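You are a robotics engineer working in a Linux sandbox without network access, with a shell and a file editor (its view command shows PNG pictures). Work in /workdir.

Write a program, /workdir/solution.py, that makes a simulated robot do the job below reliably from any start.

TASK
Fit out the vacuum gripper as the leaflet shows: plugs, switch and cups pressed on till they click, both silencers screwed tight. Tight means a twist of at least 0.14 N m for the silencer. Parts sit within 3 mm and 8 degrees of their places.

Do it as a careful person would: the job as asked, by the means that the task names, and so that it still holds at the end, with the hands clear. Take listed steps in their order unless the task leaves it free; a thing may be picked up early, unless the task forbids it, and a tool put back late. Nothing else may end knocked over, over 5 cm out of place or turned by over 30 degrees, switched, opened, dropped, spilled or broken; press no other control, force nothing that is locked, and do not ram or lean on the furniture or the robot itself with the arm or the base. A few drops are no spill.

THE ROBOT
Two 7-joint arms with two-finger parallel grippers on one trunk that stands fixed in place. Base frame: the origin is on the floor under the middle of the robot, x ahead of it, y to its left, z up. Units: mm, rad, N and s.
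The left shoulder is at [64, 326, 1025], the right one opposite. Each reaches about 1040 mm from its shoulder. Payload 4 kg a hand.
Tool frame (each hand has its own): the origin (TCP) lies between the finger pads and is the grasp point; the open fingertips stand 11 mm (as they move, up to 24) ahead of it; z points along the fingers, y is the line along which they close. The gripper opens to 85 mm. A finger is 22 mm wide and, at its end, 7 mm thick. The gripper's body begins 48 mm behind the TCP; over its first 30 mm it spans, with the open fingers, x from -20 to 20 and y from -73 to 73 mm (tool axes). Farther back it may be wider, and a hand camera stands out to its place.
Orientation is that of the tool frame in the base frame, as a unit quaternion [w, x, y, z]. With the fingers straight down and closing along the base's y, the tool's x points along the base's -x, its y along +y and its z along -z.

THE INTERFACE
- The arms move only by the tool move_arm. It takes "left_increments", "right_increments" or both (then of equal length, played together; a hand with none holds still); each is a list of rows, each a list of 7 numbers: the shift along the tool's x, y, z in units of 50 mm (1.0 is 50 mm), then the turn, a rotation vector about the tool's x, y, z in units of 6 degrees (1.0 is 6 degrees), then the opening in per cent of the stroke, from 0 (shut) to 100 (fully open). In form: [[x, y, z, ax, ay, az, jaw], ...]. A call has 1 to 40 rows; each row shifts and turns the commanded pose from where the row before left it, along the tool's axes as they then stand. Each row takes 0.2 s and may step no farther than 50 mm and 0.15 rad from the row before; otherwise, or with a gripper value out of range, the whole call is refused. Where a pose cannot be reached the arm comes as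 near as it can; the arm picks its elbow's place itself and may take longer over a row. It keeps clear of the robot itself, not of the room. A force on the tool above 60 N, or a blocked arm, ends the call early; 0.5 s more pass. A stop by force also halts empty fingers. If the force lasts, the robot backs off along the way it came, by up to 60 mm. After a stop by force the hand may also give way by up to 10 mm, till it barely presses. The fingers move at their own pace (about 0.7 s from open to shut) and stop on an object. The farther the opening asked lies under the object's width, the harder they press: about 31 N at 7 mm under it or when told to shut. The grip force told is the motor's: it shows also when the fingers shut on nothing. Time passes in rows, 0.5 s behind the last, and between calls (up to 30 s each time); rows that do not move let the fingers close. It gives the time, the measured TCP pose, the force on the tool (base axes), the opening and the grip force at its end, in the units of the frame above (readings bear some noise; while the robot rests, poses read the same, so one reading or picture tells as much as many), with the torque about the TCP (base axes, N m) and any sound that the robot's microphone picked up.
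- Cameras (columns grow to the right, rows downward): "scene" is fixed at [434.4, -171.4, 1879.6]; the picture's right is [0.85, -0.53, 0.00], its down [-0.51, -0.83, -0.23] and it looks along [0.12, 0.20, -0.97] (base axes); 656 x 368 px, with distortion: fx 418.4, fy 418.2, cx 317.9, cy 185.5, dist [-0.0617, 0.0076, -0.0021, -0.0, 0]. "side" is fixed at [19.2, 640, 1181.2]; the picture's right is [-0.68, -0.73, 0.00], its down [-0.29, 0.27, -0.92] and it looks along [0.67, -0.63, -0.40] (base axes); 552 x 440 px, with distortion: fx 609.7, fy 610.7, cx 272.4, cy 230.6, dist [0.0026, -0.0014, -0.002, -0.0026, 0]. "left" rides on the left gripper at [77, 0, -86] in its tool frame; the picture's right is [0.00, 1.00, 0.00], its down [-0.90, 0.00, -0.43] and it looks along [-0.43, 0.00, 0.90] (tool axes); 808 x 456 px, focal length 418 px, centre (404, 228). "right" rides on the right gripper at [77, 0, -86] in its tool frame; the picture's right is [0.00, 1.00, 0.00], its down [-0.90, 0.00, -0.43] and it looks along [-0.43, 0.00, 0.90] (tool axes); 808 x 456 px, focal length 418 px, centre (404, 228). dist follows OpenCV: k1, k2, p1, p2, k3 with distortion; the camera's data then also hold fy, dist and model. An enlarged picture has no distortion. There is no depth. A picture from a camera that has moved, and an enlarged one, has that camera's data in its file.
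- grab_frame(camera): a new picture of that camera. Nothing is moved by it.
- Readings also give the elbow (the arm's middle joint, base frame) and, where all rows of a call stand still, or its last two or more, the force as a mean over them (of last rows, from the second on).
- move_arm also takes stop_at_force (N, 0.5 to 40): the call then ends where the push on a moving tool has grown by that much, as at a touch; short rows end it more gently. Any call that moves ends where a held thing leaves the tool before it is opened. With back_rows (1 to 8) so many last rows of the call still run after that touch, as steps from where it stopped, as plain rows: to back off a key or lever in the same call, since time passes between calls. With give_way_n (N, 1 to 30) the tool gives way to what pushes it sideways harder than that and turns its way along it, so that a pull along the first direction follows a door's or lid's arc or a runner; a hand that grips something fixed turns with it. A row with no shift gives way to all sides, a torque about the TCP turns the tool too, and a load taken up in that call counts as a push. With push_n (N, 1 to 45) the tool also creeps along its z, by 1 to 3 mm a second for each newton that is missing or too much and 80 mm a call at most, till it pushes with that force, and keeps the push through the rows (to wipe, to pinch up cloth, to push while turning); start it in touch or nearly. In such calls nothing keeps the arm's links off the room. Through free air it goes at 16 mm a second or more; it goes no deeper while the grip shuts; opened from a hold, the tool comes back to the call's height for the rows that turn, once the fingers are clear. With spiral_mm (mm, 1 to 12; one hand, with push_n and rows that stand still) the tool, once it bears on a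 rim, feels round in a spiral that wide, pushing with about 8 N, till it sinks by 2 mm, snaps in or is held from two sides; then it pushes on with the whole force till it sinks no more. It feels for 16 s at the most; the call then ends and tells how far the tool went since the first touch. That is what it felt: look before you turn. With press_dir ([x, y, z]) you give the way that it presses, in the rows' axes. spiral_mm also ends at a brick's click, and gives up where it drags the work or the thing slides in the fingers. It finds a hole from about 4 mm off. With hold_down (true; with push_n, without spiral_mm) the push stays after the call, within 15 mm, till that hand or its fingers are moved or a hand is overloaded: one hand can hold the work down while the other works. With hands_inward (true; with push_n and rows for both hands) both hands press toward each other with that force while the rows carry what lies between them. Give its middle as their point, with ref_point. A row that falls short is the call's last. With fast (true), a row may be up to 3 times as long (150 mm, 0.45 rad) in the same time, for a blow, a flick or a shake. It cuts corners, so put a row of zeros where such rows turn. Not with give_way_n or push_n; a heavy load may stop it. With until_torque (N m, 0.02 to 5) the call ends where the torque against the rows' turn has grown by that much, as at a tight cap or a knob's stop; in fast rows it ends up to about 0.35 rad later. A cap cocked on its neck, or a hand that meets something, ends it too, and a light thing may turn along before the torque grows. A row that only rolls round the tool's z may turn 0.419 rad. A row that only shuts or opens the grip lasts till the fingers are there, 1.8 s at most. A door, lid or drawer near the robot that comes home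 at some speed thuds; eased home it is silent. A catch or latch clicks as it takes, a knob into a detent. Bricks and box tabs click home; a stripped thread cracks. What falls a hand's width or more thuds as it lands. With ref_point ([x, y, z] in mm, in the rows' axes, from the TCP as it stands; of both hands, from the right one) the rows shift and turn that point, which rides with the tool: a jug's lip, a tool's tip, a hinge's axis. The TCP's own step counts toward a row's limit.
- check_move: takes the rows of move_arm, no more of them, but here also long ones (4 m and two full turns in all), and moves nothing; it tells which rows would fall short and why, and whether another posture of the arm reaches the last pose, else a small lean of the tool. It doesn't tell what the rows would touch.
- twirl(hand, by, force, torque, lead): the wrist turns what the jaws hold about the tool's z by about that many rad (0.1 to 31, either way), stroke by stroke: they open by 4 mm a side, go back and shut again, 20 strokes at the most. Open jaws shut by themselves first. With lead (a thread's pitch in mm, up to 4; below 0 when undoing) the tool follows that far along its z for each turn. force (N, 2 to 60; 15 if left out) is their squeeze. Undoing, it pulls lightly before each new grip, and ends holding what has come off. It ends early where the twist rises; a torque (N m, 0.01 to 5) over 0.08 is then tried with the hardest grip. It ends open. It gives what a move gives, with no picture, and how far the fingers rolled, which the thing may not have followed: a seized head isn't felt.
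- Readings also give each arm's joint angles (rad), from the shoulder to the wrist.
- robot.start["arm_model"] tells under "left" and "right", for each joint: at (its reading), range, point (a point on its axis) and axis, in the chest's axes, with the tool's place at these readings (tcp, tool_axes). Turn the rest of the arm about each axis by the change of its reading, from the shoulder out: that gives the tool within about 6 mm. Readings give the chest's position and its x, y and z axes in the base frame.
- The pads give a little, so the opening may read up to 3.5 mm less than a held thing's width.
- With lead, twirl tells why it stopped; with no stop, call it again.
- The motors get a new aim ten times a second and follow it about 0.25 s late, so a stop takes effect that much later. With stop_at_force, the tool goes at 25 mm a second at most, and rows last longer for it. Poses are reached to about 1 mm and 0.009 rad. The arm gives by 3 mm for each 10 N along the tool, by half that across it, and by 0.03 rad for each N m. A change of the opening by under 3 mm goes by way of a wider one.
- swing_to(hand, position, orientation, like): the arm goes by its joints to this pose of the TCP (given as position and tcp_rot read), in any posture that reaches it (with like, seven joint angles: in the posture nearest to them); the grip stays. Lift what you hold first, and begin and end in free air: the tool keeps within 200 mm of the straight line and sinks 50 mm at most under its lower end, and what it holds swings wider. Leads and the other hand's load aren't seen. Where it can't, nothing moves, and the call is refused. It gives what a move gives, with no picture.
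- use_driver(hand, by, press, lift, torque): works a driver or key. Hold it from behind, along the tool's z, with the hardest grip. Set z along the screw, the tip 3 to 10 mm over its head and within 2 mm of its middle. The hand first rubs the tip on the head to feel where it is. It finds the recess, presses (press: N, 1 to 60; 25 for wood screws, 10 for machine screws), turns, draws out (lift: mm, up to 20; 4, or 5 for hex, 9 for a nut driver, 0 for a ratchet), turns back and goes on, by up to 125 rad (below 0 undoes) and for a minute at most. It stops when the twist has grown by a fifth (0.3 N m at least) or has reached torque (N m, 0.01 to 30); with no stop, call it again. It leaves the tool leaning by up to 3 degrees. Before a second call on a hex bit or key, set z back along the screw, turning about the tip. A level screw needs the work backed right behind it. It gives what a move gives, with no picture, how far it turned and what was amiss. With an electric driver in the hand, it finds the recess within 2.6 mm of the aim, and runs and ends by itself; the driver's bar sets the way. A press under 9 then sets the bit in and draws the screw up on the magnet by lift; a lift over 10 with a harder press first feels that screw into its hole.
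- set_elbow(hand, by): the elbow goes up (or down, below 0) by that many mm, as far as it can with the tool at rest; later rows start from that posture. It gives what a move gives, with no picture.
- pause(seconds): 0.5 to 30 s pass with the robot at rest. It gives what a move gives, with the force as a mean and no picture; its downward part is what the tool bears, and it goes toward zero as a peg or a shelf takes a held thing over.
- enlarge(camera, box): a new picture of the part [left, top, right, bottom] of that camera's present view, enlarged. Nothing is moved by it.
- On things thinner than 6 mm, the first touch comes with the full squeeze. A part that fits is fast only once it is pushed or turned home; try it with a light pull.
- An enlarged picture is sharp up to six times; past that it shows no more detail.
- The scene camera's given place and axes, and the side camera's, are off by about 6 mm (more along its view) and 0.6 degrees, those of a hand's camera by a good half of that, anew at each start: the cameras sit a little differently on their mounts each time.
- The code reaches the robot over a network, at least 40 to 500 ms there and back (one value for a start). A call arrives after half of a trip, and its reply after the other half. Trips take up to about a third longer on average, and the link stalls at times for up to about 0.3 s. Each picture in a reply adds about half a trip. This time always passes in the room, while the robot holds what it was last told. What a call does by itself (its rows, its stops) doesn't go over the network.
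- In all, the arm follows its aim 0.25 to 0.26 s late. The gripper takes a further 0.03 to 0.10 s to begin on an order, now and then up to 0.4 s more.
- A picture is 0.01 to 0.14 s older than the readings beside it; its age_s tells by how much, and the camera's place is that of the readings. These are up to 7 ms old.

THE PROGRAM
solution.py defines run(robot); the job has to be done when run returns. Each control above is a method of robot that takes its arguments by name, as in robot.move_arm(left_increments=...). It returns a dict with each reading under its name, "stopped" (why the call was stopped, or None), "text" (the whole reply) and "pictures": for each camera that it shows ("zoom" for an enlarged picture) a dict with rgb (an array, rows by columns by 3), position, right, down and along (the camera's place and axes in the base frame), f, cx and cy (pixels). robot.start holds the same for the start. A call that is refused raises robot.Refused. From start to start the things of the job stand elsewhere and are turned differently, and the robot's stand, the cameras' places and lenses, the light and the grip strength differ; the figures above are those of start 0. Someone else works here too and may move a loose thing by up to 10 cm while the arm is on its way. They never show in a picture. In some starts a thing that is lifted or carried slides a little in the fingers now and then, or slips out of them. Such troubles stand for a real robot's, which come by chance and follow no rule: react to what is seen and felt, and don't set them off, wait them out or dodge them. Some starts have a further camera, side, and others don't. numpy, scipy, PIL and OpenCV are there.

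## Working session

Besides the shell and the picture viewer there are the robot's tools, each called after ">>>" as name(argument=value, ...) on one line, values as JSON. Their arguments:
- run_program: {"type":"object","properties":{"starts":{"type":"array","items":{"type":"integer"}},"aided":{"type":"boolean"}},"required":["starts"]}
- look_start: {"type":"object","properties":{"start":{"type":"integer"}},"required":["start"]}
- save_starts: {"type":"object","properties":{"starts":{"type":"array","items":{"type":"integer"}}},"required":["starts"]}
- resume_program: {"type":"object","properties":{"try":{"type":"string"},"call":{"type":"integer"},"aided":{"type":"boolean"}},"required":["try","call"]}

Start 0 reads:
t: 0.0
left_position: [456.5, 294.8, 1040.4]
left_tcp_rot: [0.0, 0.0, 1.0, 0.0]
left_ft_force: [0.2, 0.6, -0.5]
left_wrist_torque: [0.02, -0.02, -0.02]
left_opening: 85.3
left_finger_force: 0.1
left_joint angles: [2.304, -0.806, 1.391, 1.644, 0.792, 1.649, 2.231]
left_elbow: [269.0, 543.4, 1321.5]
right_position: [439.0, -136.6, 1048.7]
right_tcp_rot: [0.0, 0.0, 1.0, 0.0]
right_ft_force: [0.0, 0.1, -1.0]
right_wrist_torque: [-0.01, 0.0, 0.04]
right_opening: 85.2
right_finger_force: 0.1
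right_joint angles: [-0.019, 0.367, -0.703, 1.491, 0.239, 1.372, 2.443]
right_elbow: [207.2, -338.7, 1416.5]
chest position: [-0.1, 0.0, 1024.9]
chest axes: [[1.0, -0.0004, 0.0], [0.0004, 1.0, 0.0], [0.0, 0.0, 1.0]]
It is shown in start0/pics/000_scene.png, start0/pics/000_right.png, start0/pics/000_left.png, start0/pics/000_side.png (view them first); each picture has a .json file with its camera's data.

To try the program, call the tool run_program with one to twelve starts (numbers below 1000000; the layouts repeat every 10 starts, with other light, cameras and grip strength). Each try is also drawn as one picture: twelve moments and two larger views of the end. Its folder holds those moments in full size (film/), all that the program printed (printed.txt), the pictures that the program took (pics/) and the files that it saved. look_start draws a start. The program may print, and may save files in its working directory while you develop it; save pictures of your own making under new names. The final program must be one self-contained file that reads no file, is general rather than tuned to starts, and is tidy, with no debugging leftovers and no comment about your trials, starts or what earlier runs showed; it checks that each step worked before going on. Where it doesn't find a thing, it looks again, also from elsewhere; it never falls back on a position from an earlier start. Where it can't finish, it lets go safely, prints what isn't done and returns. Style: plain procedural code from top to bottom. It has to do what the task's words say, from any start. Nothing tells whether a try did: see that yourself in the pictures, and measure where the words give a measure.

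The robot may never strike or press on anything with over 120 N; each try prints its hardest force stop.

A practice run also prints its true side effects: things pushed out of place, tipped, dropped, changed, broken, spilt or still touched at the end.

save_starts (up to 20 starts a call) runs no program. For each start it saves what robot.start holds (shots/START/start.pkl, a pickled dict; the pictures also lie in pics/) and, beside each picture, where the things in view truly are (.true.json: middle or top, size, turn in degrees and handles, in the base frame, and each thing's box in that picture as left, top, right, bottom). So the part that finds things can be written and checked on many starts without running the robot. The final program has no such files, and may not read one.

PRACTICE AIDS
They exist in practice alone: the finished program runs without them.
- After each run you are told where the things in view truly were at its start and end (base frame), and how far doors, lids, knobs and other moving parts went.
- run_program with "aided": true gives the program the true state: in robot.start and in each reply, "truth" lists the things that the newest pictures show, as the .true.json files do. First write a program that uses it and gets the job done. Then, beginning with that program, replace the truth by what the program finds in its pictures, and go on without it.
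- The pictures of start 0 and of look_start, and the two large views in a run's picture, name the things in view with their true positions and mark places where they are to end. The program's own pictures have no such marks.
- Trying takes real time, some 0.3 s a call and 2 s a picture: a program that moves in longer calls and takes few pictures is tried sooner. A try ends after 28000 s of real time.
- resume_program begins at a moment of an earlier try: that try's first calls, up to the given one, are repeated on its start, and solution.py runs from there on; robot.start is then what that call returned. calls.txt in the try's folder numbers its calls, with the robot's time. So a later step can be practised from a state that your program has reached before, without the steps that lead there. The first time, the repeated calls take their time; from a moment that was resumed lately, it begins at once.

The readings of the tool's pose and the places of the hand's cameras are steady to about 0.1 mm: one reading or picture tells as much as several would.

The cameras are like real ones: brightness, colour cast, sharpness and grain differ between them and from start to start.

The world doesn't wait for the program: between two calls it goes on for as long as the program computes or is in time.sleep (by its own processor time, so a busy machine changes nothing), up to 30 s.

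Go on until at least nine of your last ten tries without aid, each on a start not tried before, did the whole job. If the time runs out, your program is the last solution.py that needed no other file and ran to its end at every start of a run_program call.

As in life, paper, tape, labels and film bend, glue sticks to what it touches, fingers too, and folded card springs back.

```bash
cd /workdir; ls -laR . | head -50; for f in start0/pics/*.json; do echo $f; cat $f; echo; done; nproc; free -g; python3 -c "import cv2, scipy, numpy; print(cv2.__version__, scipy.__version__, numpy.__version__)"
```

```text
.:
total 16
drwxr-xr-x  4 agent agent 4096 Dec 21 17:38 .
drwxr-xr-x 22 root  root  4096 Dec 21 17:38 ..
drwxr-xr-x  2 agent agent 4096 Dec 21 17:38 pics
drwxr-xr-x  3 agent agent 4096 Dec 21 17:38 start0

./pics:
total 8
drwxr-xr-x 2 agent agent 4096 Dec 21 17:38 .
drwxr-xr-x 4 agent agent 4096 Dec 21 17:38 ..

./start0:
total 12
drwxr-xr-x 3 agent agent 4096 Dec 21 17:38 .
drwxr-xr-x 4 agent agent 4096 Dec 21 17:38 ..
drwxr-xr-x 2 agent agent 4096 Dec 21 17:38 pics

./start0/pics:
total 1544
drwxr-xr-x 2 agent agent   4096 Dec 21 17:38 .
drwxr-xr-x 3 agent agent   4096 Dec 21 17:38 ..
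-rw-r--r-- 1 agent agent    195 Jan  1  1970 000_left.json
-rw-r--r-- 1 agent agent 446196 Jan  1  1970 000_left.png
-rw-r--r-- 1 agent agent    192 Jan  1  1970 000_right.json
-rw-r--r-- 1 agent agent 422178 Jan  1  1970 000_right.png
-rw-r--r-- 1 agent agent    273 Jan  1  1970 000_scene.json
-rw-r--r-- 1 agent agent 330305 Jan  1  1970 000_scene.png
-rw-r--r-- 1 agent agent    273 Jan  1  1970 000_side.json
-rw-r--r-- 1 agent agent 348955 Jan  1  1970 000_side.png
start0/pics/000_left.json
{"position": [379.6, 295.7, 1126.5], "right": [-0.0002, 1.0, -0.0011], "down": [0.9028, 0.0007, 0.4301], "along": [0.4301, -0.0008, -0.9028], "f": 417.6, "cx": 404.0, "cy": 228.0, "age_s": 0.047}
start0/pics/000_right.json
{"position": [362.6, -135.9, 1135.2], "right": [0.0, 1.0, -0.0005], "down": [0.9027, 0.0003, 0.4303], "along": [0.4303, -0.0005, -0.9027], "f": 417.6, "cx": 404.0, "cy": 228.0, "age_s": 0.035}
start0/pics/000_scene.json
{"position": [434.4, -171.4, 1879.6], "right": [0.8498, -0.5271, 0.0], "down": [-0.5128, -0.8269, -0.2309], "along": [0.1217, 0.1962, -0.973], "f": 418.4, "cx": 317.9, "cy": 185.5, "fy": 418.2, "dist": [-0.0617, 0.0076, -0.0021, -0.0, 0], "model": "radial", "age_s": 0.023}
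start0/pics/000_side.json
{"position": [19.2, 640.0, 1181.2], "right": [-0.6841, -0.7294, 0.0], "down": [-0.2893, 0.2713, -0.918], "along": [0.6696, -0.628, -0.3966], "f": 609.7, "cx": 272.4, "cy": 230.6, "fy": 610.7, "dist": [0.0026, -0.0014, -0.002, -0.0026, 0], "model": "radial", "age_s": 0.026}
2
               total        used        free      shared  buff/cache   available
Mem:               3           0           3           0           0           3
Swap:              0           0           0
4.12.0 1.16.1 2.3.5
```

View /workdir/start0/pics/000_scene.png

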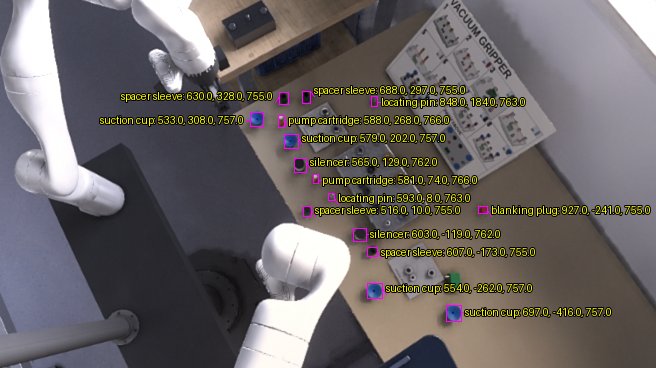

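View /workdir/start0/pics/000_right.png

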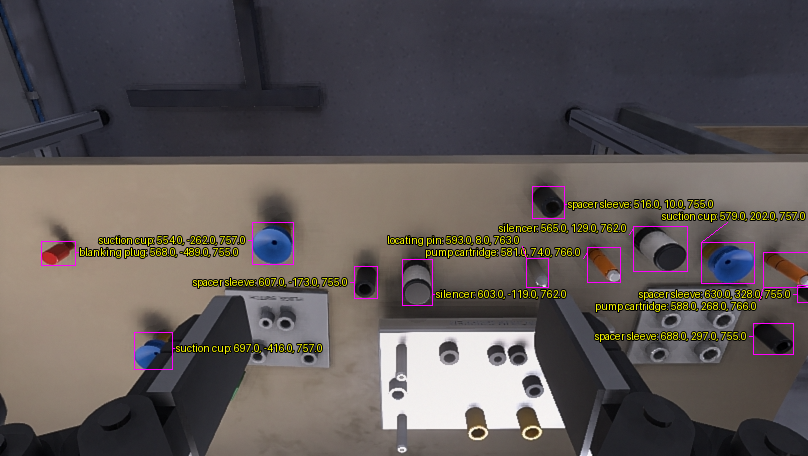

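View /workdir/start0/pics/000_left.png

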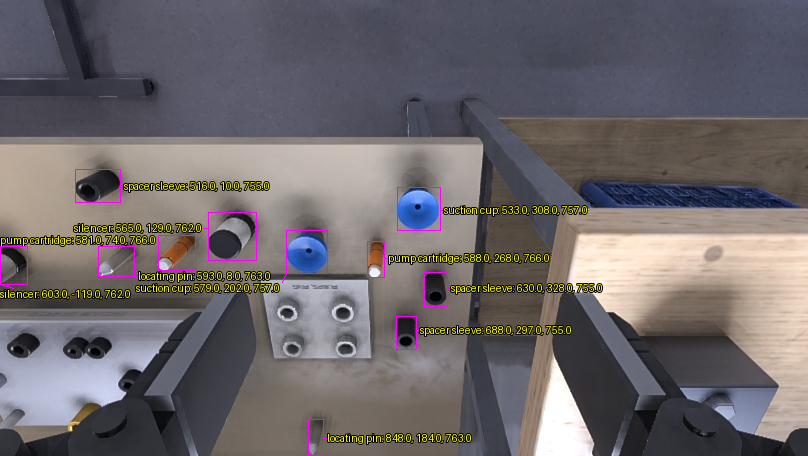

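View /workdir/start0/pics/000_side.png

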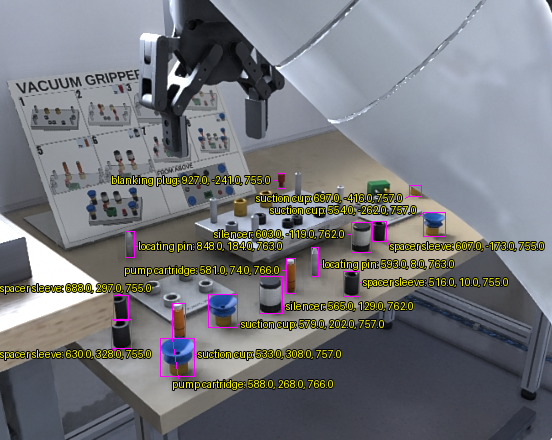

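>>> save_starts(starts=[0,1,2,3,4,5,6,7,8,9])

```text
shots/0: start.pkl, pics/000_scene.true.json, pics/000_right.true.json, pics/000_left.true.json, pics/000_side.true.json
shots/1: start.pkl, pics/000_scene.true.json, pics/000_right.true.json, pics/000_left.true.json, pics/000_side.true.json
shots/2: start.pkl, pics/000_scene.true.json, pics/000_right.true.json, pics/000_left.true.json, pics/000_side.true.json
shots/3: start.pkl, pics/000_scene.true.json, pics/000_right.true.json, pics/000_left.true.json, pics/000_side.true.json
shots/4: start.pkl, pics/000_scene.true.json, pics/000_right.true.json, pics/000_left.true.json, pics/000_side.true.json
shots/5: start.pkl, pics/000_scene.true.json, pics/000_right.true.json, pics/000_left.true.json, pics/000_side.true.json
shots/6: start.pkl, pics/000_scene.true.json, pics/000_right.true.json, pics/000_left.true.json, pics/000_side.true.json
shots/7: start.pkl, pics/000_scene.true.json, pics/000_right.true.json, pics/000_left.true.json, pics/000_side.true.json
shots/8: start.pkl, pics/000_scene.true.json, pics/000_right.true.json, pics/000_left.true.json, pics/000_side.true.json
shots/9: start.pkl, pics/000_scene.true.json, pics/000_right.true.json, pics/000_left.true.json, pics/000_side.true.json
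```

>>> look_start(start=1)

```text
t: 0.0
left_position: [543.0, -17.4, 1062.0]
left_tcp_rot: [0.0, 0.0, 1.0, 0.0]
left_ft_force: [0.9, -1.0, -1.7]
left_wrist_torque: [0.0, -0.04, -0.01]
left_opening: 85.1
left_finger_force: 0.1
left_joint angles: [0.621, 0.737, -0.002, 0.723, 0.002, 1.682, 2.52]
left_elbow: [293.8, 169.5, 1337.4]
right_position: [410.7, -473.5, 1123.3]
right_tcp_rot: [0.0, 0.0, 1.0, 0.0]
right_ft_force: [-0.2, 0.1, 0.1]
right_wrist_torque: [-0.02, 0.01, -0.01]
right_opening: 85.0
right_finger_force: 0.1
right_joint angles: [0.445, 0.218, 1.073, 1.468, -0.19, 1.569, -2.522]
right_elbow: [149.9, -295.4, 1431.5]
chest position: [0.2, 0.1, 1025.1]
chest axes: [[1.0, 0.0, 0.0], [0.0, 1.0, 0.0], [0.0, 0.0, 1.0]]
pictures: runs/002_start1/pics/000_scene.png, runs/002_start1/pics/000_right.png, runs/002_start1/pics/000_left.png, runs/002_start1/pics/000_side.png
```

```bash
cd /workdir; ls -R shots/0 runs; python3 -c "
import pickle, json
s=pickle.load(open('shots/0/start.pkl','rb'))
for k,v in s.items():
    if k=='pictures':
        for c,p in v.items(): print(c,{a:(b if a!='rgb' else b.shape) for a,b in p.items()})
    else: print(k, repr(v))
"; cat shots/0/pics/000_scene.true.json
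```

```text
runs:
002_start1

runs/002_start1:
pics

runs/002_start1/pics:
000_left.json
000_left.png
000_right.json
000_right.png
000_scene.json
000_scene.png
000_side.json
000_side.png

shots/0:
pics
start.pkl

shots/0/pics:
000_left.json
000_left.png
000_left.true.json
000_right.json
000_right.png
000_right.true.json
000_scene.json
000_scene.png
000_scene.true.json
000_side.json
000_side.png
000_side.true.json
stopped None
text 't: 0.0\nleft_position: [456.5, 294.8, 1040.4]\nleft_tcp_rot: [0.0, 0.0, 1.0, 0.0]\nleft_ft_force: [0.2, 0.6, -0.5]\nleft_wrist_torque: [0.02, -0.02, -0.02]\nleft_opening: 85.3\nleft_finger_force: 0.1\nleft_joint angles: [2.304, -0.806, 1.391, 1.644, 0.792, 1.649, 2.231]\nleft_elbow: [269.0, 543.4, 1321.5]\nright_position: [439.0, -136.6, 1048.7]\nright_tcp_rot: [0.0, 0.0, 1.0, 0.0]\nright_ft_force: [0.0, 0.1, -1.0]\nright_wrist_torque: [-0.01, 0.0, 0.04]\nright_opening: 85.2\nright_finger_force: 0.1\nright_joint angles: [-0.019, 0.367, -0.703, 1.491, 0.239, 1.372, 2.443]\nright_elbow: [207.2, -338.7, 1416.5]\nchest position: [-0.1, 0.0, 1024.9]\nchest axes: [[1.0, -0.0004, 0.0], [0.0004, 1.0, 0.0], [0.0, 0.0, 1.0]]'
t 0.0
left_position [456.5, 294.8, 1040.4]
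left_tcp_rot [0.0, 0.0, 1.0, 0.0]
left_ft_force [0.2, 0.6, -0.5]
left_wrist_torque [0.02, -0.02, -0.02]
left_opening 85.3
left_finger_force 0.1
left_joint angles [2.304, -0.806, 1.391, 1.644, 0.792, 1.649, 2.231]
left_elbow [269.0, 543.4, 1321.5]
right_position [439.0, -136.6, 1048.7]
right_tcp_rot [0.0, 0.0, 1.0, 0.0]
right_ft_force [0.0, 0.1, -1.0]
right_wrist_torque [-0.01, 0.0, 0.04]
right_opening 85.2
right_finger_force 0.1
right_joint angles [-0.019, 0.367, -0.703, 1.491, 0.239, 1.372, 2.443]
right_elbow [207.2, -338.7, 1416.5]
chest position [-0.1, 0.0, 1024.9]
chest axes [[1.0, -0.0004, 0.0], [0.0004, 1.0, 0.0], [0.0, 0.0, 1.0]]
scene {'position': array([ 434.4, -171.4, 1879.6]), 'right': array([ 0.8498, -0.5271,  0.    ]), 'down': array([-0.5128, -0.8269, -0.2309]), 'along': array([ 0.1217,  0.1962, -0.973 ]), 'f': 418.4, 'cx': 317.9, 'cy': 185.5, 'fy': 418.2, 'dist': array([-0.0617,  0.0076, -0.0021, -0.    ,  0.    ]), 'model': 'radial', 'age_s': 0.023, 'rgb': (368, 656, 3)}
right {'position': array([ 362.6, -135.9, 1135.2]), 'right': array([ 0.e+00,  1.e+00, -5.e-04]), 'down': array([9.027e-01, 3.000e-04, 4.303e-01]), 'along': array([ 4.303e-01, -5.000e-04, -9.027e-01]), 'f': 417.6, 'cx': 404.0, 'cy': 228.0, 'age_s': 0.035, 'rgb': (456, 808, 3)}
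left {'position': array([ 379.6,  295.7, 1126.5]), 'right': array([-2.0e-04,  1.0e+00, -1.1e-03]), 'down': array([9.028e-01, 7.000e-04, 4.301e-01]), 'along': array([ 4.301e-01, -8.000e-04, -9.028e-01]), 'f': 417.6, 'cx': 404.0, 'cy': 228.0, 'age_s': 0.047, 'rgb': (456, 808, 3)}
side {'position': array([  19.2,  640. , 1181.2]), 'right': array([-0.6841, -0.7294,  0.    ]), 'down': array([-0.2893,  0.2713, -0.918 ]), 'along': array([ 0.6696, -0.628 , -0.3966]), 'f': 609.7, 'cx': 272.4, 'cy': 230.6, 'fy': 610.7, 'dist': array([ 0.0026, -0.0014, -0.002 , -0.0026,  0.    ]), 'model': 'radial', 'age_s': 0.026, 'rgb': (440, 552, 3)}
arm_model {'left': {'at': [2.30436, -0.80669, 1.39033, 1.64323, 0.79308, 1.64986, 2.23053], 'range': [[-3.05433, 3.05433], [-2.19911, 2.19911], [-3.05433, 3.05433], [0.03491, 2.53073], [-3.05433, 3.05433], [-2.04204, 2.04204], [-3.05433, 3.05433]], 'point': [[60.0, 330.0, -128.4], [64.0, 326.4, 0.0], [170.4, 435.0, 145.6], [268.4, 545.3, 295.6], [391.9, 378.7, 316.7], [456.5, 295.1, 325.0], [456.4, 295.0, 157.6]], 'axis': [[0.0, 0.0, -1.0], [0.7428, -0.6695, 0.0], [0.4834, 0.5363, 0.6919], [0.589, 0.3854, -0.7103], [0.6109, -0.7878, 0.0791], [0.7902, 0.6128, -0.0001], [0.0, -0.0002, -1.0]], 'slides': [False, False, False, False, False, False, False], 'tcp': [456.4, 295.0, 15.5], 'tool_axes': [[-1.0, 0.0001, 0.0], [0.0001, 1.0, -0.0002], [0.0, -0.0002, -1.0]]}, 'right': {'at': [-0.01972, 0.36704, -0.70372, 1.49069, 0.23894, 1.37096, 2.44294], 'range': [[-3.05433, 3.05433], [-2.19911, 2.19911], [-3.05433, 3.05433], [0.03491, 2.53073], [-3.05433, 3.05433], [-2.04204, 2.04204], [-3.05433, 3.05433]], 'point': [[60.0, -330.0, -128.4], [59.9, -335.4, 0.0], [135.3, -343.2, 196.4], [207.0, -339.8, 394.2], [359.7, -203.5, 354.4], [439.1, -136.6, 333.4], [439.0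, -136.4, 166.0]], 'axis': [[0.0, 0.0, 1.0], [0.0198, 0.9998, 0.0], [-0.3588, 0.0071, -0.9334], [-0.5888, 0.7742, 0.2322], [-0.7507, -0.6303, 0.198], [-0.6429, 0.7659, 0.0003], [-0.0001, -0.0005, 1.0]], 'slides': [False, False, False, False, False, False, False], 'tcp': [439.0, -136.3, 23.9], 'tool_axes': [[-1.0, 0.0004, -0.0001], [0.0004, 1.0, 0.0005], [0.0001, 0.0005, -1.0]]}}
{"time_s": 0.0, "things": [{"name": "spacer sleeve", "centre": [688.0, 297.0, 755.0], "size": [21.0, 21.0, 30.0], "yaw": 65.0, "tilt": 0, "foot_top_z": [740.0, 770.0], "box": [302, 91, 310, 103]}, {"name": "spacer sleeve", "centre": [630.0, 328.0, 755.0], "size": [21.0, 21.0, 30.0], "yaw": 55.0, "tilt": 0, "foot_top_z": [740.0, 770.0], "box": [279, 92, 288, 104]}, {"name": "spacer sleeve", "centre": [607.0, -173.0, 755.0], "size": [21.0, 21.0, 30.0], "yaw": 137.0, "tilt": 0, "foot_top_z": [740.0, 770.0], "box": [367, 247, 377, 256]}, {"name": "spacer sleeve", "centre": [516.0, 10.0, 755.0], "size": [21.0, 21.0, 30.0], "yaw": -23.0, "tilt": 0, "foot_top_z": [740.0, 770.0], "box": [303, 206, 311, 216]}, {"name": "pump cartridge", "centre": [581.0, 74.0, 766.0], "size": [14.0, 14.0, 52.0], "yaw": 176.0, "tilt": 0, "foot_top_z": [740.0, 792.0], "box": [313, 174, 318, 183]}, {"name": "locating pin", "centre": [848.0, 184.0, 763.0], "size": [12.0, 12.0, 46.0], "yaw": 99.0, "tilt": 0, "foot_top_z": [740.0, 786.0], "box": [371, 96, 377, 106]}, {"name": "pump cartridge", "centre": [588.0, 268.0, 766.0], "size": [14.0, 14.0, 52.0], "yaw": 94.0, "tilt": 0, "foot_top_z": [740.0, 792.0], "box": [278, 115, 284, 127]}, {"name": "locating pin", "centre": [593.0, 8.0, 763.0], "size": [12.0, 12.0, 46.0], "yaw": -176.0, "tilt": 0, "foot_top_z": [740.0, 786.0], "box": [328, 193, 334, 200]}, {"name": "suction cup", "centre":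 [579.0, 202.0, 757.0], "size": [39.0, 39.0, 34.0], "yaw": 97.0, "tilt": 0, "foot_top_z": [740.0, 774.0], "box": [284, 134, 298, 148]}, {"name": "suction cup", "centre": [533.0, 308.0, 757.0], "size": [39.0, 39.0, 34.0], "yaw": -68.0, "tilt": 0, "foot_top_z": [740.0, 774.0], "box": [250, 112, 263, 126]}, {"name": "suction cup", "centre": [554.0, -262.0, 757.0], "size": [39.0, 39.0, 34.0], "yaw": -148.0, "tilt": 0, "foot_top_z": [740.0, 774.0], "box": [367, 283, 382, 298]}, {"name": "suction cup", "centre": [697.0, -416.0, 757.0], "size": [39.0, 39.0, 34.0], "yaw": -175.0, "tilt": 0, "foot_top_z": [740.0, 774.0], "box": [446, 305, 461, 321]}, {"name": "silencer", "centre": [565.0, 129.0, 762.0], "size": [30.0, 30.0, 44.0], "yaw": -55.0, "tilt": 0, "foot_top_z": [740.0, 784.0], "box": [294, 158, 306, 172]}, {"name": "blanking plug", "centre": [927.0, -241.0, 755.0], "size": [16.0, 16.0, 30.0], "yaw": -15.0, "tilt": 0, "foot_top_z": [740.0, 770.0], "box": [478, 206, 487, 213]}, {"name": "silencer", "centre": [603.0, -119.0, 762.0], "size": [30.0, 30.0, 44.0], "yaw": 178.0, "tilt": 0, "foot_top_z": [740.0, 784.0], "box": [353, 228, 366, 241]}, {"name": "blanking plug", "centre": [568.0, -489.0, 755.0], "size": [16.0, 16.0, 30.0], "yaw": 109.0, "tilt": 0, "foot_top_z": [740.0, 770.0]}]}
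```

View /workdir/runs/002_start1/pics/000_scene.png

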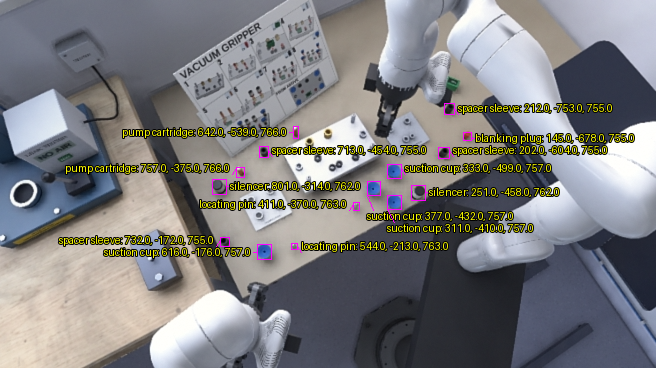

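```bash
cd /workdir; mkdir -p w; python3 -c "
import cv2, numpy as np
for name,rng in (('a',range(0,6)),('b',range(6,10))):
    ims=[cv2.imread(f'shots/{i}/pics/000_scene.png') for i in rng]
    print([i.shape for i in ims])
    rows=[np.hstack(ims[i:i+2]) for i in range(0,len(ims),2)]
    cv2.imwrite(f'w/scenes_{name}.png',np.vstack(rows))
"; for i in 0 1 2 3 4 5 6 7 8 9; do python3 -c "
import pickle, json
s=pickle.load(open('shots/$i/start.pkl','rb'))
print($i, s['left_position'], s['right_position'], s['chest position'], [ (c,p['position'].tolist(),p['rgb'].shape, p['f']) for c,p in s['pictures'].items() if c in ('scene','side')])
"; done
```

```text
[(368, 656, 3), (368, 656, 3), (368, 656, 3), (368, 656, 3), (368, 656, 3), (368, 656, 3)]
[(368, 656, 3), (368, 656, 3), (368, 656, 3), (368, 656, 3)]
0 [456.5, 294.8, 1040.4] [439.0, -136.6, 1048.7] [-0.1, 0.0, 1024.9] [('scene', [434.4, -171.4, 1879.6], (368, 656, 3), 418.4), ('side', [19.2, 640.0, 1181.2], (440, 552, 3), 609.7)]
1 [543.0, -17.4, 1062.0] [410.7, -473.5, 1123.3] [0.2, 0.1, 1025.1] [('scene', [433.3, -89.7, 1792.9], (368, 656, 3), 379.9), ('side', [514.1, 428.9, 1195.5], (440, 552, 3), 509.3)]
2 [444.3, 118.1, 1051.2] [505.3, -200.6, 1041.4] [0.0, -0.1, 1024.7] [('scene', [746.4, -8.0, 1832.4], (368, 656, 3), 370.6), ('side', [260.8, 722.7, 1274.5], (440, 552, 3), 536.9)]
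3 [521.2, 153.3, 1035.1] [427.0, -170.5, 1095.3] [0.1, 0.1, 1024.8] [('scene', [930.7, -230.1, 1845.7], (368, 656, 3), 446.9), ('side', [497.2, 793.7, 1224.6], (440, 552, 3), 497.4)]
4 [450.8, -90.1, 1082.7] [429.5, -444.1, 1120.4] [-0.0, -0.2, 1024.8] [('scene', [749.4, -313.1, 1834.8], (368, 656, 3), 464.1), ('side', [684.6, 388.0, 1245.8], (440, 552, 3), 570.1)]
5 [373.9, -41.7, 1087.6] [420.4, -441.8, 1123.1] [-0.0, -0.1, 1024.8] [('scene', [538.9, -665.3, 1808.5], (368, 656, 3), 485.9), ('side', [600.2, 727.0, 1319.1], (440, 552, 3), 609.7)]
6 [375.1, -31.3, 996.4] [346.6, -470.0, 1062.7] [-0.0, 0.1, 1024.7] [('scene', [491.1, -710.3, 2227.0], (368, 656, 3), 487.5), ('side', [714.3, 260.5, 1294.1], (440, 552, 3), 606.7)]
7 [450.9, -90.4, 1116.2] [259.4, -379.9, 1095.3] [-0.1, 0.3, 1024.9] [('scene', [371.6, -391.4, 1866.3], (368, 656, 3), 427.4), ('side', [413.1, 399.3, 1319.7], (440, 552, 3), 609.7)]
8 [376.1, -3.9, 1056.1] [357.5, -544.7, 1027.4] [0.1, -0.1, 1024.7] [('scene', [456.2, -680.7, 2267.3], (368, 656, 3), 442.8), ('side', [375.7, 385.7, 1302.7], (440, 552, 3), 609.7)]
9 [373.4, -43.4, 1079.8] [430.7, -506.7, 1126.7] [0.0, 0.0, 1024.8] [('scene', [434.7, -146.8, 1827.0], (368, 656, 3), 328.4), ('side', [739.3, 418.2, 1188.2], (440, 552, 3), 552.5)]
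```

View /workdir/w/scenes_a.png

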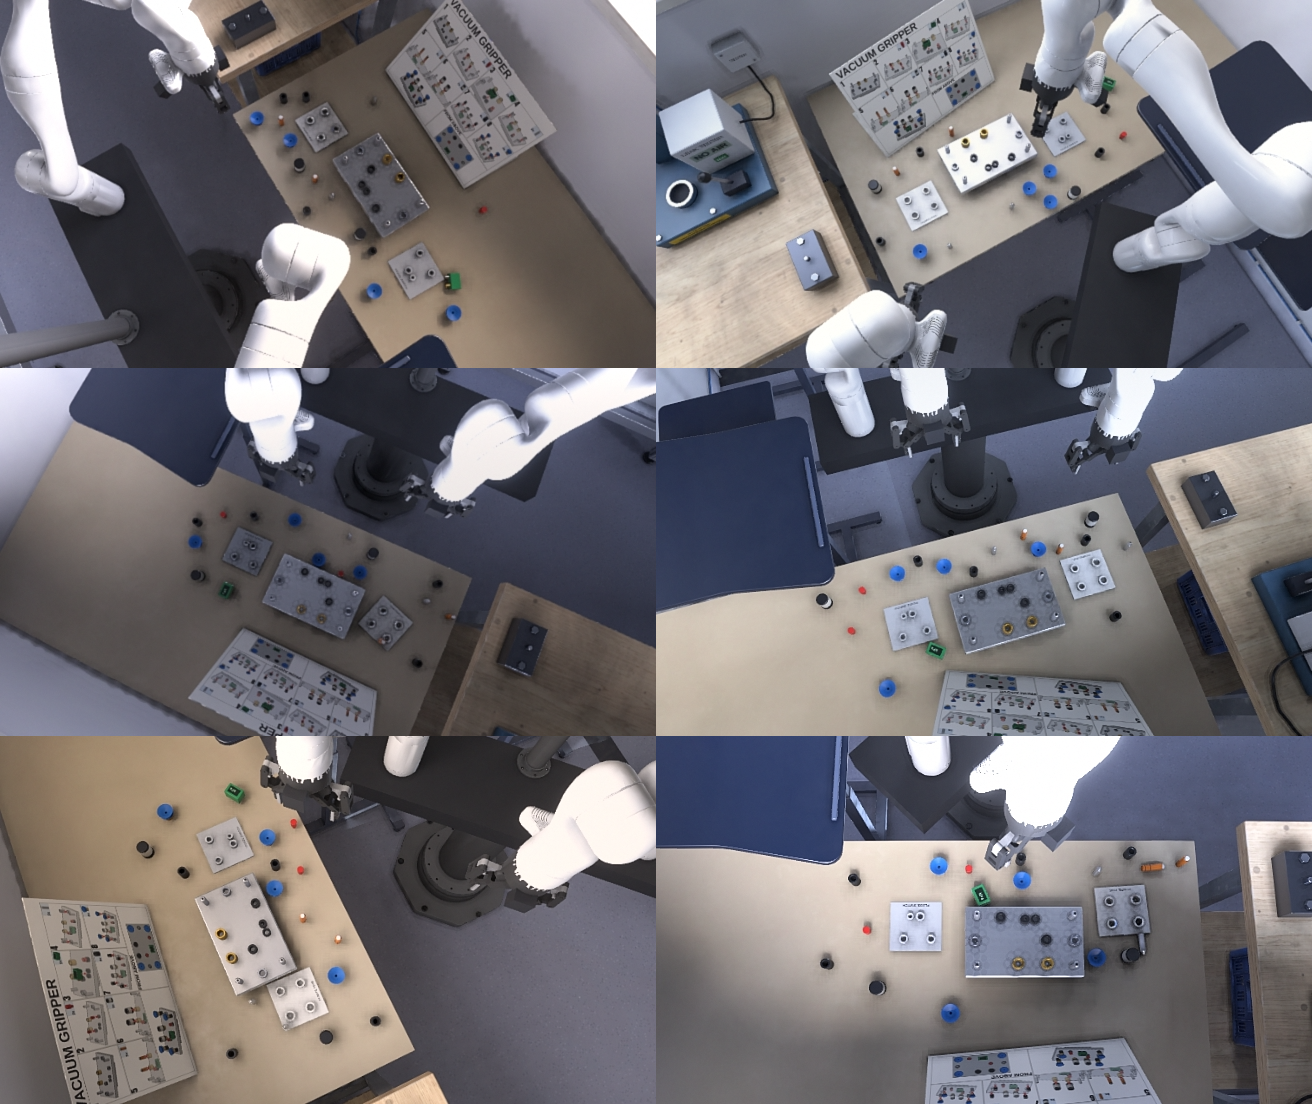

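View /workdir/w/scenes_b.png

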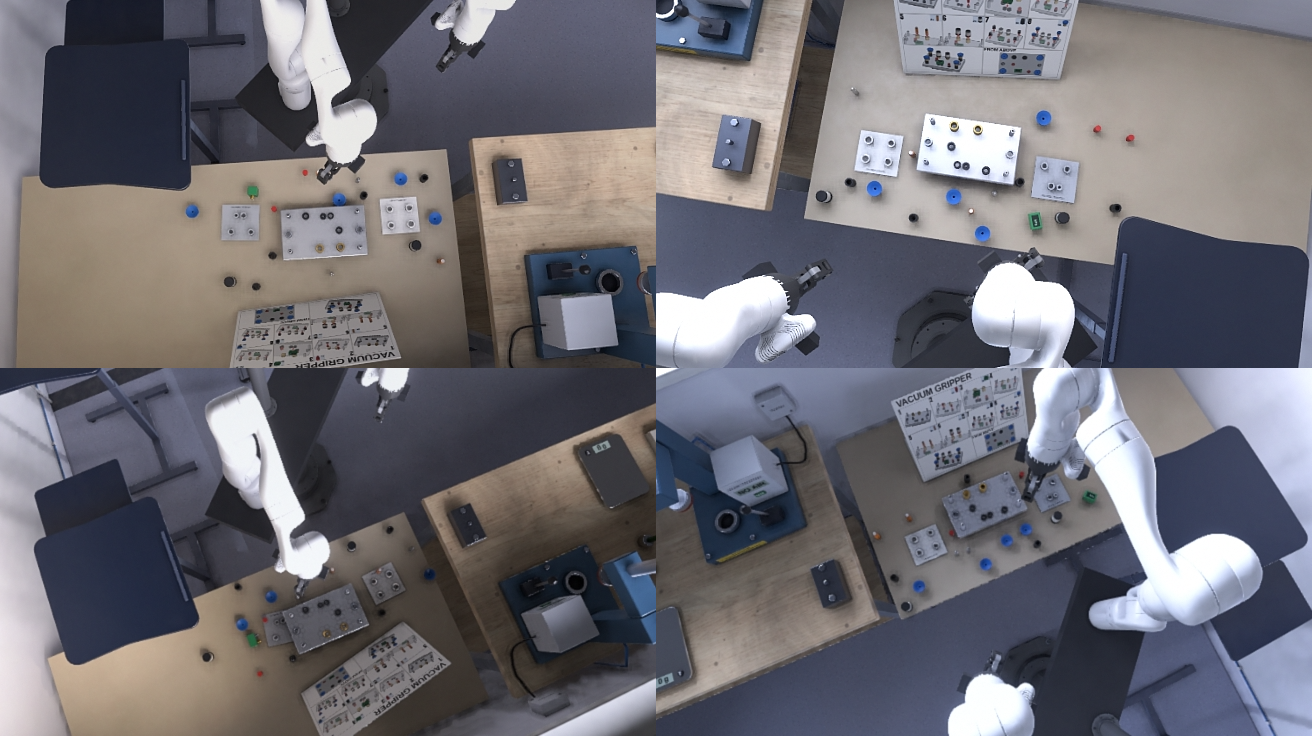

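```bash
cd /workdir; python3 -c "
import json,glob
for i in range(10):
    seen={}
    for f in sorted(glob.glob(f'shots/{i}/pics/*.true.json')):
        d=json.load(open(f))
        ex=[k for k in d if k not in('time_s','things')]
        if ex: print(ex)
        for t in d['things']:
            seen[(t['name'],tuple(t.get('centre',t.get('top'))))]=t
    print('--',i,len(seen))
    for k in sorted(seen):
        t=seen[k]; print('  ',{a:b for a,b in t.items() if a!='box'}) if (i in (0,5) or t.get('tilt') ) else None
    print('  ', [(k[0][:9],int(k[1][0]),int(k[1][1]),int(k[1][2])) for k in sorted(seen)])
"
```

```text
-- 0 16
   {'name': 'blanking plug', 'centre': [568.0, -489.0, 755.0], 'size': [16.0, 16.0, 30.0], 'yaw': 109.0, 'tilt': 0, 'foot_top_z': [740.0, 770.0]}
   {'name': 'blanking plug', 'centre': [927.0, -241.0, 755.0], 'size': [16.0, 16.0, 30.0], 'yaw': -15.0, 'tilt': 0, 'foot_top_z': [740.0, 770.0]}
   {'name': 'locating pin', 'centre': [593.0, 8.0, 763.0], 'size': [12.0, 12.0, 46.0], 'yaw': -176.0, 'tilt': 0, 'foot_top_z': [740.0, 786.0]}
   {'name': 'locating pin', 'centre': [848.0, 184.0, 763.0], 'size': [12.0, 12.0, 46.0], 'yaw': 99.0, 'tilt': 0, 'foot_top_z': [740.0, 786.0]}
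   {'name': 'pump cartridge', 'centre': [581.0, 74.0, 766.0], 'size': [14.0, 14.0, 52.0], 'yaw': 176.0, 'tilt': 0, 'foot_top_z': [740.0, 792.0]}
   {'name': 'pump cartridge', 'centre': [588.0, 268.0, 766.0], 'size': [14.0, 14.0, 52.0], 'yaw': 94.0, 'tilt': 0, 'foot_top_z': [740.0, 792.0]}
   {'name': 'silencer', 'centre': [565.0, 129.0, 762.0], 'size': [30.0, 30.0, 44.0], 'yaw': -55.0, 'tilt': 0, 'foot_top_z': [740.0, 784.0]}
   {'name': 'silencer', 'centre': [603.0, -119.0, 762.0], 'size': [30.0, 30.0, 44.0], 'yaw': 178.0, 'tilt': 0, 'foot_top_z': [740.0, 784.0]}
   {'name': 'spacer sleeve', 'centre': [516.0, 10.0, 755.0], 'size': [21.0, 21.0, 30.0], 'yaw': -23.0, 'tilt': 0, 'foot_top_z': [740.0, 770.0]}
   {'name': 'spacer sleeve', 'centre': [607.0, -173.0, 755.0], 'size': [21.0, 21.0, 30.0], 'yaw': 137.0, 'tilt': 0, 'foot_top_z': [740.0, 770.0]}
   {'name': 'spacer sleeve', 'centre': [630.0, 328.0, 755.0], 'size': [21.0, 21.0, 30.0], 'yaw': 55.0, 'tilt': 0, 'foot_top_z': [740.0, 770.0]}
   {'name': 'spacer sleeve', 'centre': [688.0, 297.0, 755.0], 'size': [21.0, 21.0, 30.0], 'yaw': 65.0, 'tilt': 0, 'foot_top_z': [740.0, 770.0]}
   {'name': 'suction cup', 'centre': [533.0, 308.0, 757.0], 'size': [39.0, 39.0, 34.0], 'yaw': -68.0, 'tilt': 0, 'foot_top_z': [740.0, 774.0]}
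   {'name': 'suction cup', 'centre': [554.0, -262.0, 757.0], 'size': [39.0, 39.0, 34.0], 'yaw': -148.0, 'tilt': 0, 'foot_top_z': [740.0, 774.0]}
   {'name': 'suction cup', 'centre': [579.0, 202.0, 757.0], 'size': [39.0, 39.0, 34.0], 'yaw': 97.0, 'tilt': 0, 'foot_top_z': [740.0, 774.0]}
   {'name': 'suction cup', 'centre': [697.0, -416.0, 757.0], 'size': [39.0, 39.0, 34.0], 'yaw': -175.0, 'tilt': 0, 'foot_top_z': [740.0, 774.0]}
   [('blanking ', 568, -489, 755), ('blanking ', 927, -241, 755), ('locating ', 593, 8, 763), ('locating ', 848, 184, 763), ('pump cart', 581, 74, 766), ('pump cart', 588, 268, 766), ('silencer', 565, 129, 762), ('silencer', 603, -119, 762), ('spacer sl', 516, 10, 755), ('spacer sl', 607, -173, 755), ('spacer sl', 630, 328, 755), ('spacer sl', 688, 297, 755), ('suction c', 533, 308, 757), ('suction c', 554, -262, 757), ('suction c', 579, 202, 757), ('suction c', 697, -416, 757)]
-- 1 16
   [('blanking ', 145, -678, 755), ('blanking ', 439, -774, 755), ('locating ', 411, -370, 763), ('locating ', 544, -213, 763), ('pump cart', 642, -539, 766), ('pump cart', 757, -375, 766), ('silencer', 251, -458, 762), ('silencer', 801, -314, 762), ('spacer sl', 202, -604, 755), ('spacer sl', 212, -753, 755), ('spacer sl', 713, -454, 755), ('spacer sl', 732, -172, 755), ('suction c', 311, -410, 757), ('suction c', 333, -499, 757), ('suction c', 377, -432, 757), ('suction c', 616, -176, 757)]
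-- 2 16
   [('blanking ', 612, -379, 755), ('blanking ', 629, 8, 755), ('locating ', 519, -12, 763), ('locating ', 601, 264, 763), ('pump cart', 616, 344, 766), ('pump cart', 758, 190, 772), ('silencer', 539, 70, 762), ('silencer', 805, -366, 762), ('spacer sl', 542, 278, 755), ('spacer sl', 578, -294, 755), ('spacer sl', 664, -442, 755), ('spacer sl', 773, 308, 755), ('suction c', 542, -177, 757), ('suction c', 605, 57, 757), ('suction c', 620, -65, 757), ('suction c', 720, -415, 757)]
-- 3 16
   [('blanking ', 570, -416, 755), ('blanking ', 662, -462, 755), ('locating ', 558, -67, 763), ('locating ', 642, 273, 763), ('pump cart', 537, 21, 766), ('pump cart', 602, 97, 766), ('silencer', 545, 210, 762), ('silencer', 571, -513, 762), ('spacer sl', 530, -263, 755), ('spacer sl', 595, 175, 755), ('spacer sl', 597, -133, 755), ('spacer sl', 807, 174, 755), ('suction c', 554, -320, 757), ('suction c', 567, -202, 757), ('suction c', 589, 43, 757), ('suction c', 820, -405, 757)]
-- 4 16
   [('blanking ', 327, -527, 755), ('blanking ', 435, -469, 755), ('locating ', 766, -463, 763), ('locating ', 792, -373, 769), ('pump cart', 544, -423, 766), ('pump cart', 565, -328, 766), ('silencer', 514, -847, 762), ('silencer', 783, -280, 762), ('spacer sl', 442, -532, 755), ('spacer sl', 535, -736, 755), ('spacer sl', 712, -186, 755), ('spacer sl', 889, -466, 755), ('suction c', 387, -573, 757), ('suction c', 408, -837, 757), ('suction c', 501, -510, 757), ('suction c', 646, -305, 757)]
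-- 5 16
   {'name': 'blanking plug', 'centre': [260.0, -719.0, 755.0], 'size': [16.0, 16.0, 30.0], 'yaw': 143.0, 'tilt': 0, 'foot_top_z': [740.0, 770.0]}
   {'name': 'blanking plug', 'centre': [320.0, -465.0, 755.0], 'size': [16.0, 16.0, 30.0], 'yaw': 114.0, 'tilt': 0, 'foot_top_z': [740.0, 770.0]}
   {'name': 'locating pin', 'centre': [525.0, -265.0, 763.0], 'size': [12.0, 12.0, 46.0], 'yaw': 15.0, 'tilt': 0, 'foot_top_z': [740.0, 786.0]}
   {'name': 'locating pin', 'centre': [709.0, -312.0, 746.0], 'size': [12.0, 12.0, 46.0], 'yaw': -130.0, 'tilt': 90, 'foot_top_z': [738.0, 754.0]}
   {'name': 'pump cartridge', 'centre': [609.0, -164.0, 747.0], 'size': [14.0, 14.0, 52.0], 'yaw': -39.0, 'tilt': 90, 'foot_top_z': [737.0, 757.0]}
   {'name': 'pump cartridge', 'centre': [646.0, -114.0, 766.0], 'size': [14.0, 14.0, 52.0], 'yaw': -111.0, 'tilt': 0, 'foot_top_z': [740.0, 792.0]}
   {'name': 'silencer', 'centre': [367.0, -787.0, 762.0], 'size': [30.0, 30.0, 44.0], 'yaw': 118.0, 'tilt': 0, 'foot_top_z': [740.0, 784.0]}
   {'name': 'silencer', 'centre': [703.0, -355.0, 762.0], 'size': [30.0, 30.0, 44.0], 'yaw': -29.0, 'tilt': 0, 'foot_top_z': [740.0, 784.0]}
   {'name': 'spacer sleeve', 'centre': [155.0, -661.0, 755.0], 'size': [21.0, 21.0, 30.0], 'yaw': 99.0, 'tilt': 0, 'foot_top_z': [740.0, 770.0]}
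   {'name': 'spacer sleeve', 'centre': [251.0, -831.0, 755.0], 'size': [21.0, 21.0, 30.0], 'yaw': 169.0, 'tilt': 0, 'foot_top_z': [740.0, 770.0]}
   {'name': 'spacer sleeve', 'centre': [384.0, -365.0, 755.0], 'size': [21.0, 21.0, 30.0], 'yaw': 104.0, 'tilt': 0, 'foot_top_z': [740.0, 770.0]}
   {'name': 'spacer sleeve', 'centre': [549.0, -180.0, 755.0], 'size': [21.0, 21.0, 30.0], 'yaw': -89.0, 'tilt': 0, 'foot_top_z': [740.0, 770.0]}
   {'name': 'suction cup', 'centre': [270.0, -508.0, 757.0], 'size': [39.0, 39.0, 34.0], 'yaw': -41.0, 'tilt': 0, 'foot_top_z': [740.0, 774.0]}
   {'name': 'suction cup', 'centre': [423.0, -403.0, 757.0], 'size': [39.0, 39.0, 34.0], 'yaw': 148.0, 'tilt': 0, 'foot_top_z': [740.0, 774.0]}
   {'name': 'suction cup', 'centre': [515.0, -714.0, 757.0], 'size': [39.0, 39.0, 34.0], 'yaw': 141.0, 'tilt': 0, 'foot_top_z': [740.0, 774.0]}
   {'name': 'suction cup', 'centre': [653.0, -412.0, 757.0], 'size': [39.0, 39.0, 34.0], 'yaw': -1.0, 'tilt': 0, 'foot_top_z': [740.0, 774.0]}
   [('blanking ', 260, -719, 755), ('blanking ', 320, -465, 755), ('locating ', 525, -265, 763), ('locating ', 709, -312, 746), ('pump cart', 609, -164, 747), ('pump cart', 646, -114, 766), ('silencer', 367, -787, 762), ('silencer', 703, -355, 762), ('spacer sl', 155, -661, 755), ('spacer sl', 251, -831, 755), ('spacer sl', 384, -365, 755), ('spacer sl', 549, -180, 755), ('suction c', 270, -508, 757), ('suction c', 423, -403, 757), ('suction c', 515, -714, 757), ('suction c', 653, -412, 757)]
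-- 6 16
   [('blanking ', 249, -503, 755), ('blanking ', 253, -649, 755), ('locating ', 385, -414, 763), ('locating ', 510, -680, 763), ('pump cart', 282, -478, 766), ('pump cart', 731, -439, 766), ('silencer', 301, -896, 762), ('silencer', 645, -453, 762), ('spacer sl', 343, -756, 755), ('spacer sl', 368, -856, 755), ('spacer sl', 430, -438, 755), ('spacer sl', 535, -274, 755), ('suction c', 74, -818, 757), ('suction c', 383, -499, 757), ('suction c', 483, -327, 757), ('suction c', 638, -352, 757)]
-- 7 16
   [('blanking ', 295, -859, 755), ('blanking ', 366, -803, 755), ('locating ', 391, -484, 763), ('locating ', 826, -350, 763), ('pump cart', 390, -409, 766), ('pump cart', 599, -374, 766), ('silencer', 237, -587, 762), ('silencer', 646, -125, 762), ('spacer sl', 173, -715, 755), ('spacer sl', 376, -555, 755), ('spacer sl', 465, -279, 755), ('spacer sl', 637, -200, 755), ('suction c', 328, -398, 757), ('suction c', 446, -395, 757), ('suction c', 472, -704, 757), ('suction c', 583, -244, 757)]
-- 8 16
   [('blanking ', 264, -722, 761), ('blanking ', 317, -891, 755), ('locating ', 332, -608, 763), ('locating ', 634, -305, 763), ('pump cart', 409, -480, 766), ('pump cart', 557, -422, 772), ('silencer', 135, -908, 762), ('silencer', 439, -377, 762), ('spacer sl', 132, -655, 755), ('spacer sl', 398, -803, 755), ('spacer sl', 542, -270, 755), ('spacer sl', 618, -549, 755), ('suction c', 200, -765, 757), ('suction c', 253, -643, 757), ('suction c', 344, -491, 757), ('suction c', 722, -368, 757)]
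-- 9 16
   [('blanking ', 475, -692, 755), ('blanking ', 624, -405, 755), ('locating ', 550, -370, 763), ('locating ', 581, -345, 763), ('pump cart', 782, -401, 766), ('pump cart', 857, -303, 766), ('silencer', 311, -586, 762), ('silencer', 666, -123, 762), ('spacer sl', 341, -475, 755), ('spacer sl', 358, -853, 755), ('spacer sl', 649, -611, 755), ('spacer sl', 743, -194, 755), ('suction c', 395, -505, 757), ('suction c', 442, -445, 757), ('suction c', 478, -345, 757), ('suction c', 653, -198, 757)]
```

```bash
cd /workdir; cat > solution.py <<'EOF'
import numpy as np
def run(robot):
    print(list(robot.start.keys()))
    print(robot.start.get('truth'))
    print([m for m in dir(robot) if not m.startswith('_')])
    for box in ([0,60,130,160],[100,60,230,160],[10,140,140,250],[120,130,250,230]):
        r=robot.enlarge(camera='side',box=box)
        print(r['text'], {k:(v.shape if k=='rgb' else v) for k,v in r['pictures']['zoom'].items()})
    r=robot.enlarge(camera='scene',box=[380,0,560,190])
    r=robot.enlarge(camera='scene',box=[290,95,470,305])
    r=robot.move_arm(left_increments=[[0,0,-0.5,0,0,0,100]])
    print(r['text'], r['pictures'].keys())
    r=robot.grab_frame(camera='left')
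    print(r['text'], r.keys())
    r=robot.check_move(left_increments=[[-5,0,0,0,0,0,100],[-9,0,0,0,0,0,100]])
    print(r)
EOF
```

```text
(no output)
```

>>> run_program(starts=[0], aided=true)

```text
start 0: the program ran to its end; ended at 3 s after 9 calls; force stops 0; side effects: none; picture: runs/003_start0/film.png
truly, at the start (base frame, mm): spacer sleeve middle [688.0, 297.0, 755.0], turned 65.0 degrees; spacer sleeve middle [630.0, 328.0, 755.0], turned 55.0 degrees; spacer sleeve middle [607.0, -173.0, 755.0], turned 137.0 degrees; spacer sleeve middle [516.0, 10.0, 755.0], turned -23.0 degrees; pump cartridge middle [581.0, 74.0, 766.0], turned 176.0 degrees; locating pin middle [848.0, 184.0, 763.0], turned 99.0 degrees; pump cartridge middle [588.0, 268.0, 766.0], turned 94.0 degrees; locating pin middle [593.0, 8.0, 763.0], turned -176.0 degrees; suction cup middle [579.0, 202.0, 757.0], turned 97.0 degrees; suction cup middle [533.0, 308.0, 757.0], turned -68.0 degrees; suction cup middle [554.0, -262.0, 757.0], turned -148.0 degrees; suction cup middle [697.0, -416.0, 757.0], turned -175.0 degrees; silencer middle [565.0, 129.0, 762.0], turned -55.0 degrees; blanking plug middle [927.0, -241.0, 755.0], turned -15.0 degrees; silencer middle [603.0, -119.0, 762.0], turned 178.0 degrees; blanking plug middle [568.0, -489.0, 755.0], turned 109.0 degrees
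truly, at the end (base frame, mm): spacer sleeve middle [688.0, 297.0, 755.0], turned 65.0 degrees; spacer sleeve middle [630.0, 328.0, 755.0], turned 55.0 degrees; spacer sleeve middle [607.0, -173.0, 755.0], turned 137.0 degrees; spacer sleeve middle [516.0, 10.0, 755.0], turned -23.0 degrees; pump cartridge middle [581.0, 74.0, 766.0], turned 176.0 degrees; locating pin middle [848.0, 184.0, 763.0], turned 99.0 degrees; pump cartridge middle [588.0, 268.0, 766.0], turned 94.0 degrees; locating pin middle [593.0, 8.0, 763.0], turned -176.0 degrees; suction cup middle [579.0, 202.0, 757.0], turned 97.0 degrees; suction cup middle [533.0, 308.0, 757.0], turned -68.0 degrees; suction cup middle [554.0, -262.0, 757.0], turned -148.0 degrees; suction cup middle [697.0, -416.0, 757.0], turned -175.0 degrees; silencer middle [565.0, 129.0, 762.0], turned -55.0 degrees; blanking plug middle [927.0, -241.0, 755.0], turned -15.0 degrees; silencer middle [603.0, -119.0, 762.0], turned 178.0 degrees; blanking plug middle [568.0, -489.0, 755.0], turned 109.0 degrees
 the last pose from here)', 'left hand would fall short': 'row 1, 2 (row 1: joint 1, 6 at its end (1 is at the shoulder); short by 5.0 mm and 0.0 rad; no clear posture reaches the last pose from here)', 'truth': [{'name': 'spacer sleeve', 'centre': [688.0, 297.0, 755.0], 'size': [21.0, 21.0, 30.0], 'yaw': 65.0, 'tilt': 0, 'foot_top_z': [740.0, 770.0]}, {'name': 'spacer sleeve', 'centre': [630.0, 328.0, 755.0], 'size': [21.0, 21.0, 30.0], 'yaw': 55.0, 'tilt': 0, 'foot_top_z': [740.0, 770.0]}, {'name': 'spacer sleeve', 'centre': [607.0, -173.0, 755.0], 'size': [21.0, 21.0, 30.0], 'yaw': 137.0, 'tilt': 0, 'foot_top_z': [740.0, 770.0]}, {'name': 'spacer sleeve', 'centre': [516.0, 10.0, 755.0], 'size': [21.0, 21.0, 30.0], 'yaw':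 -23.0, 'tilt': 0, 'foot_top_z': [740.0, 770.0]}, {'name': 'pump cartridge', 'centre': [581.0, 74.0, 766.0], 'size': [14.0, 14.0, 52.0], 'yaw': 176.0, 'tilt': 0, 'foot_top_z': [740.0, 792.0]}, {'name': 'locating pin', 'centre': [848.0, 184.0, 763.0], 'size': [12.0, 12.0, 46.0], 'yaw': 99.0, 'tilt': 0, 'foot_top_z': [740.0, 786.0]}, {'name': 'pump cartridge', 'centre': [588.0, 268.0, 766.0], 'size': [14.0, 14.0, 52.0], 'yaw': 94.0, 'tilt': 0, 'foot_top_z': [740.0, 792.0]}, {'name': 'locating pin', 'centre': [593.0, 8.0, 763.0], 'size': [12.0, 12.0, 46.0], 'yaw': -176.0, 'tilt': 0, 'foot_top_z': [740.0, 786.0]}, {'name': 'suction cup', 'centre': [579.0, 202.0, 757.0], 'size': [39.0, 39.0, 34.0], 'yaw': 97.0, 'tilt': 0, 'foot_top_z': [740.0, 774.0]}, {'name': 'suction cup', 'centre': [533.0, 308.0, 757.0], 'size': [39.0, 39.0, 34.0], 'yaw': -68.0, 'tilt': 0, 'foot_top_z': [740.0, 774.0]}, {'name': 'suction cup', 'centre': [554.0, -262.0, 757.0], 'size': [39.0, 39.0, 34.0], 'yaw': -148.0, 'tilt': 0, 'foot_top_z': [740.0, 774.0]}, {'name': 'suction cup', 'centre': [697.0, -416.0, 757.0], 'size': [39.0, 39.0, 34.0], 'yaw': -175.0, 'tilt': 0, 'foot_top_z': [740.0, 774.0]}, {'name': 'silencer', 'centre': [565.0, 129.0, 762.0], 'size': [30.0, 30.0, 44.0], 'yaw': -55.0, 'tilt': 0, 'foot_top_z': [740.0, 784.0]}, {'name': 'blanking plug', 'centre': [927.0, -241.0, 755.0], 'size': [16.0, 16.0, 30.0], 'yaw': -15.0, 'tilt': 0, 'foot_top_z': [740.0, 770.0]}, {'name': 'silencer', 'centre': [603.0, -119.0, 762.0], 'size': [30.0, 30.0, 44.0], 'yaw': 178.0, 'tilt': 0, 'foot_top_z': [740.0, 784.0]}, {'name': 'blanking plug', 'centre': [568.0, -489.0, 755.0], 'size': [16.0, 16.0, 30.0], 'yaw': 109.0, 'tilt': 0, 'foot_top_z': [740.0, 770.0]}], 'pictures': {}}
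```

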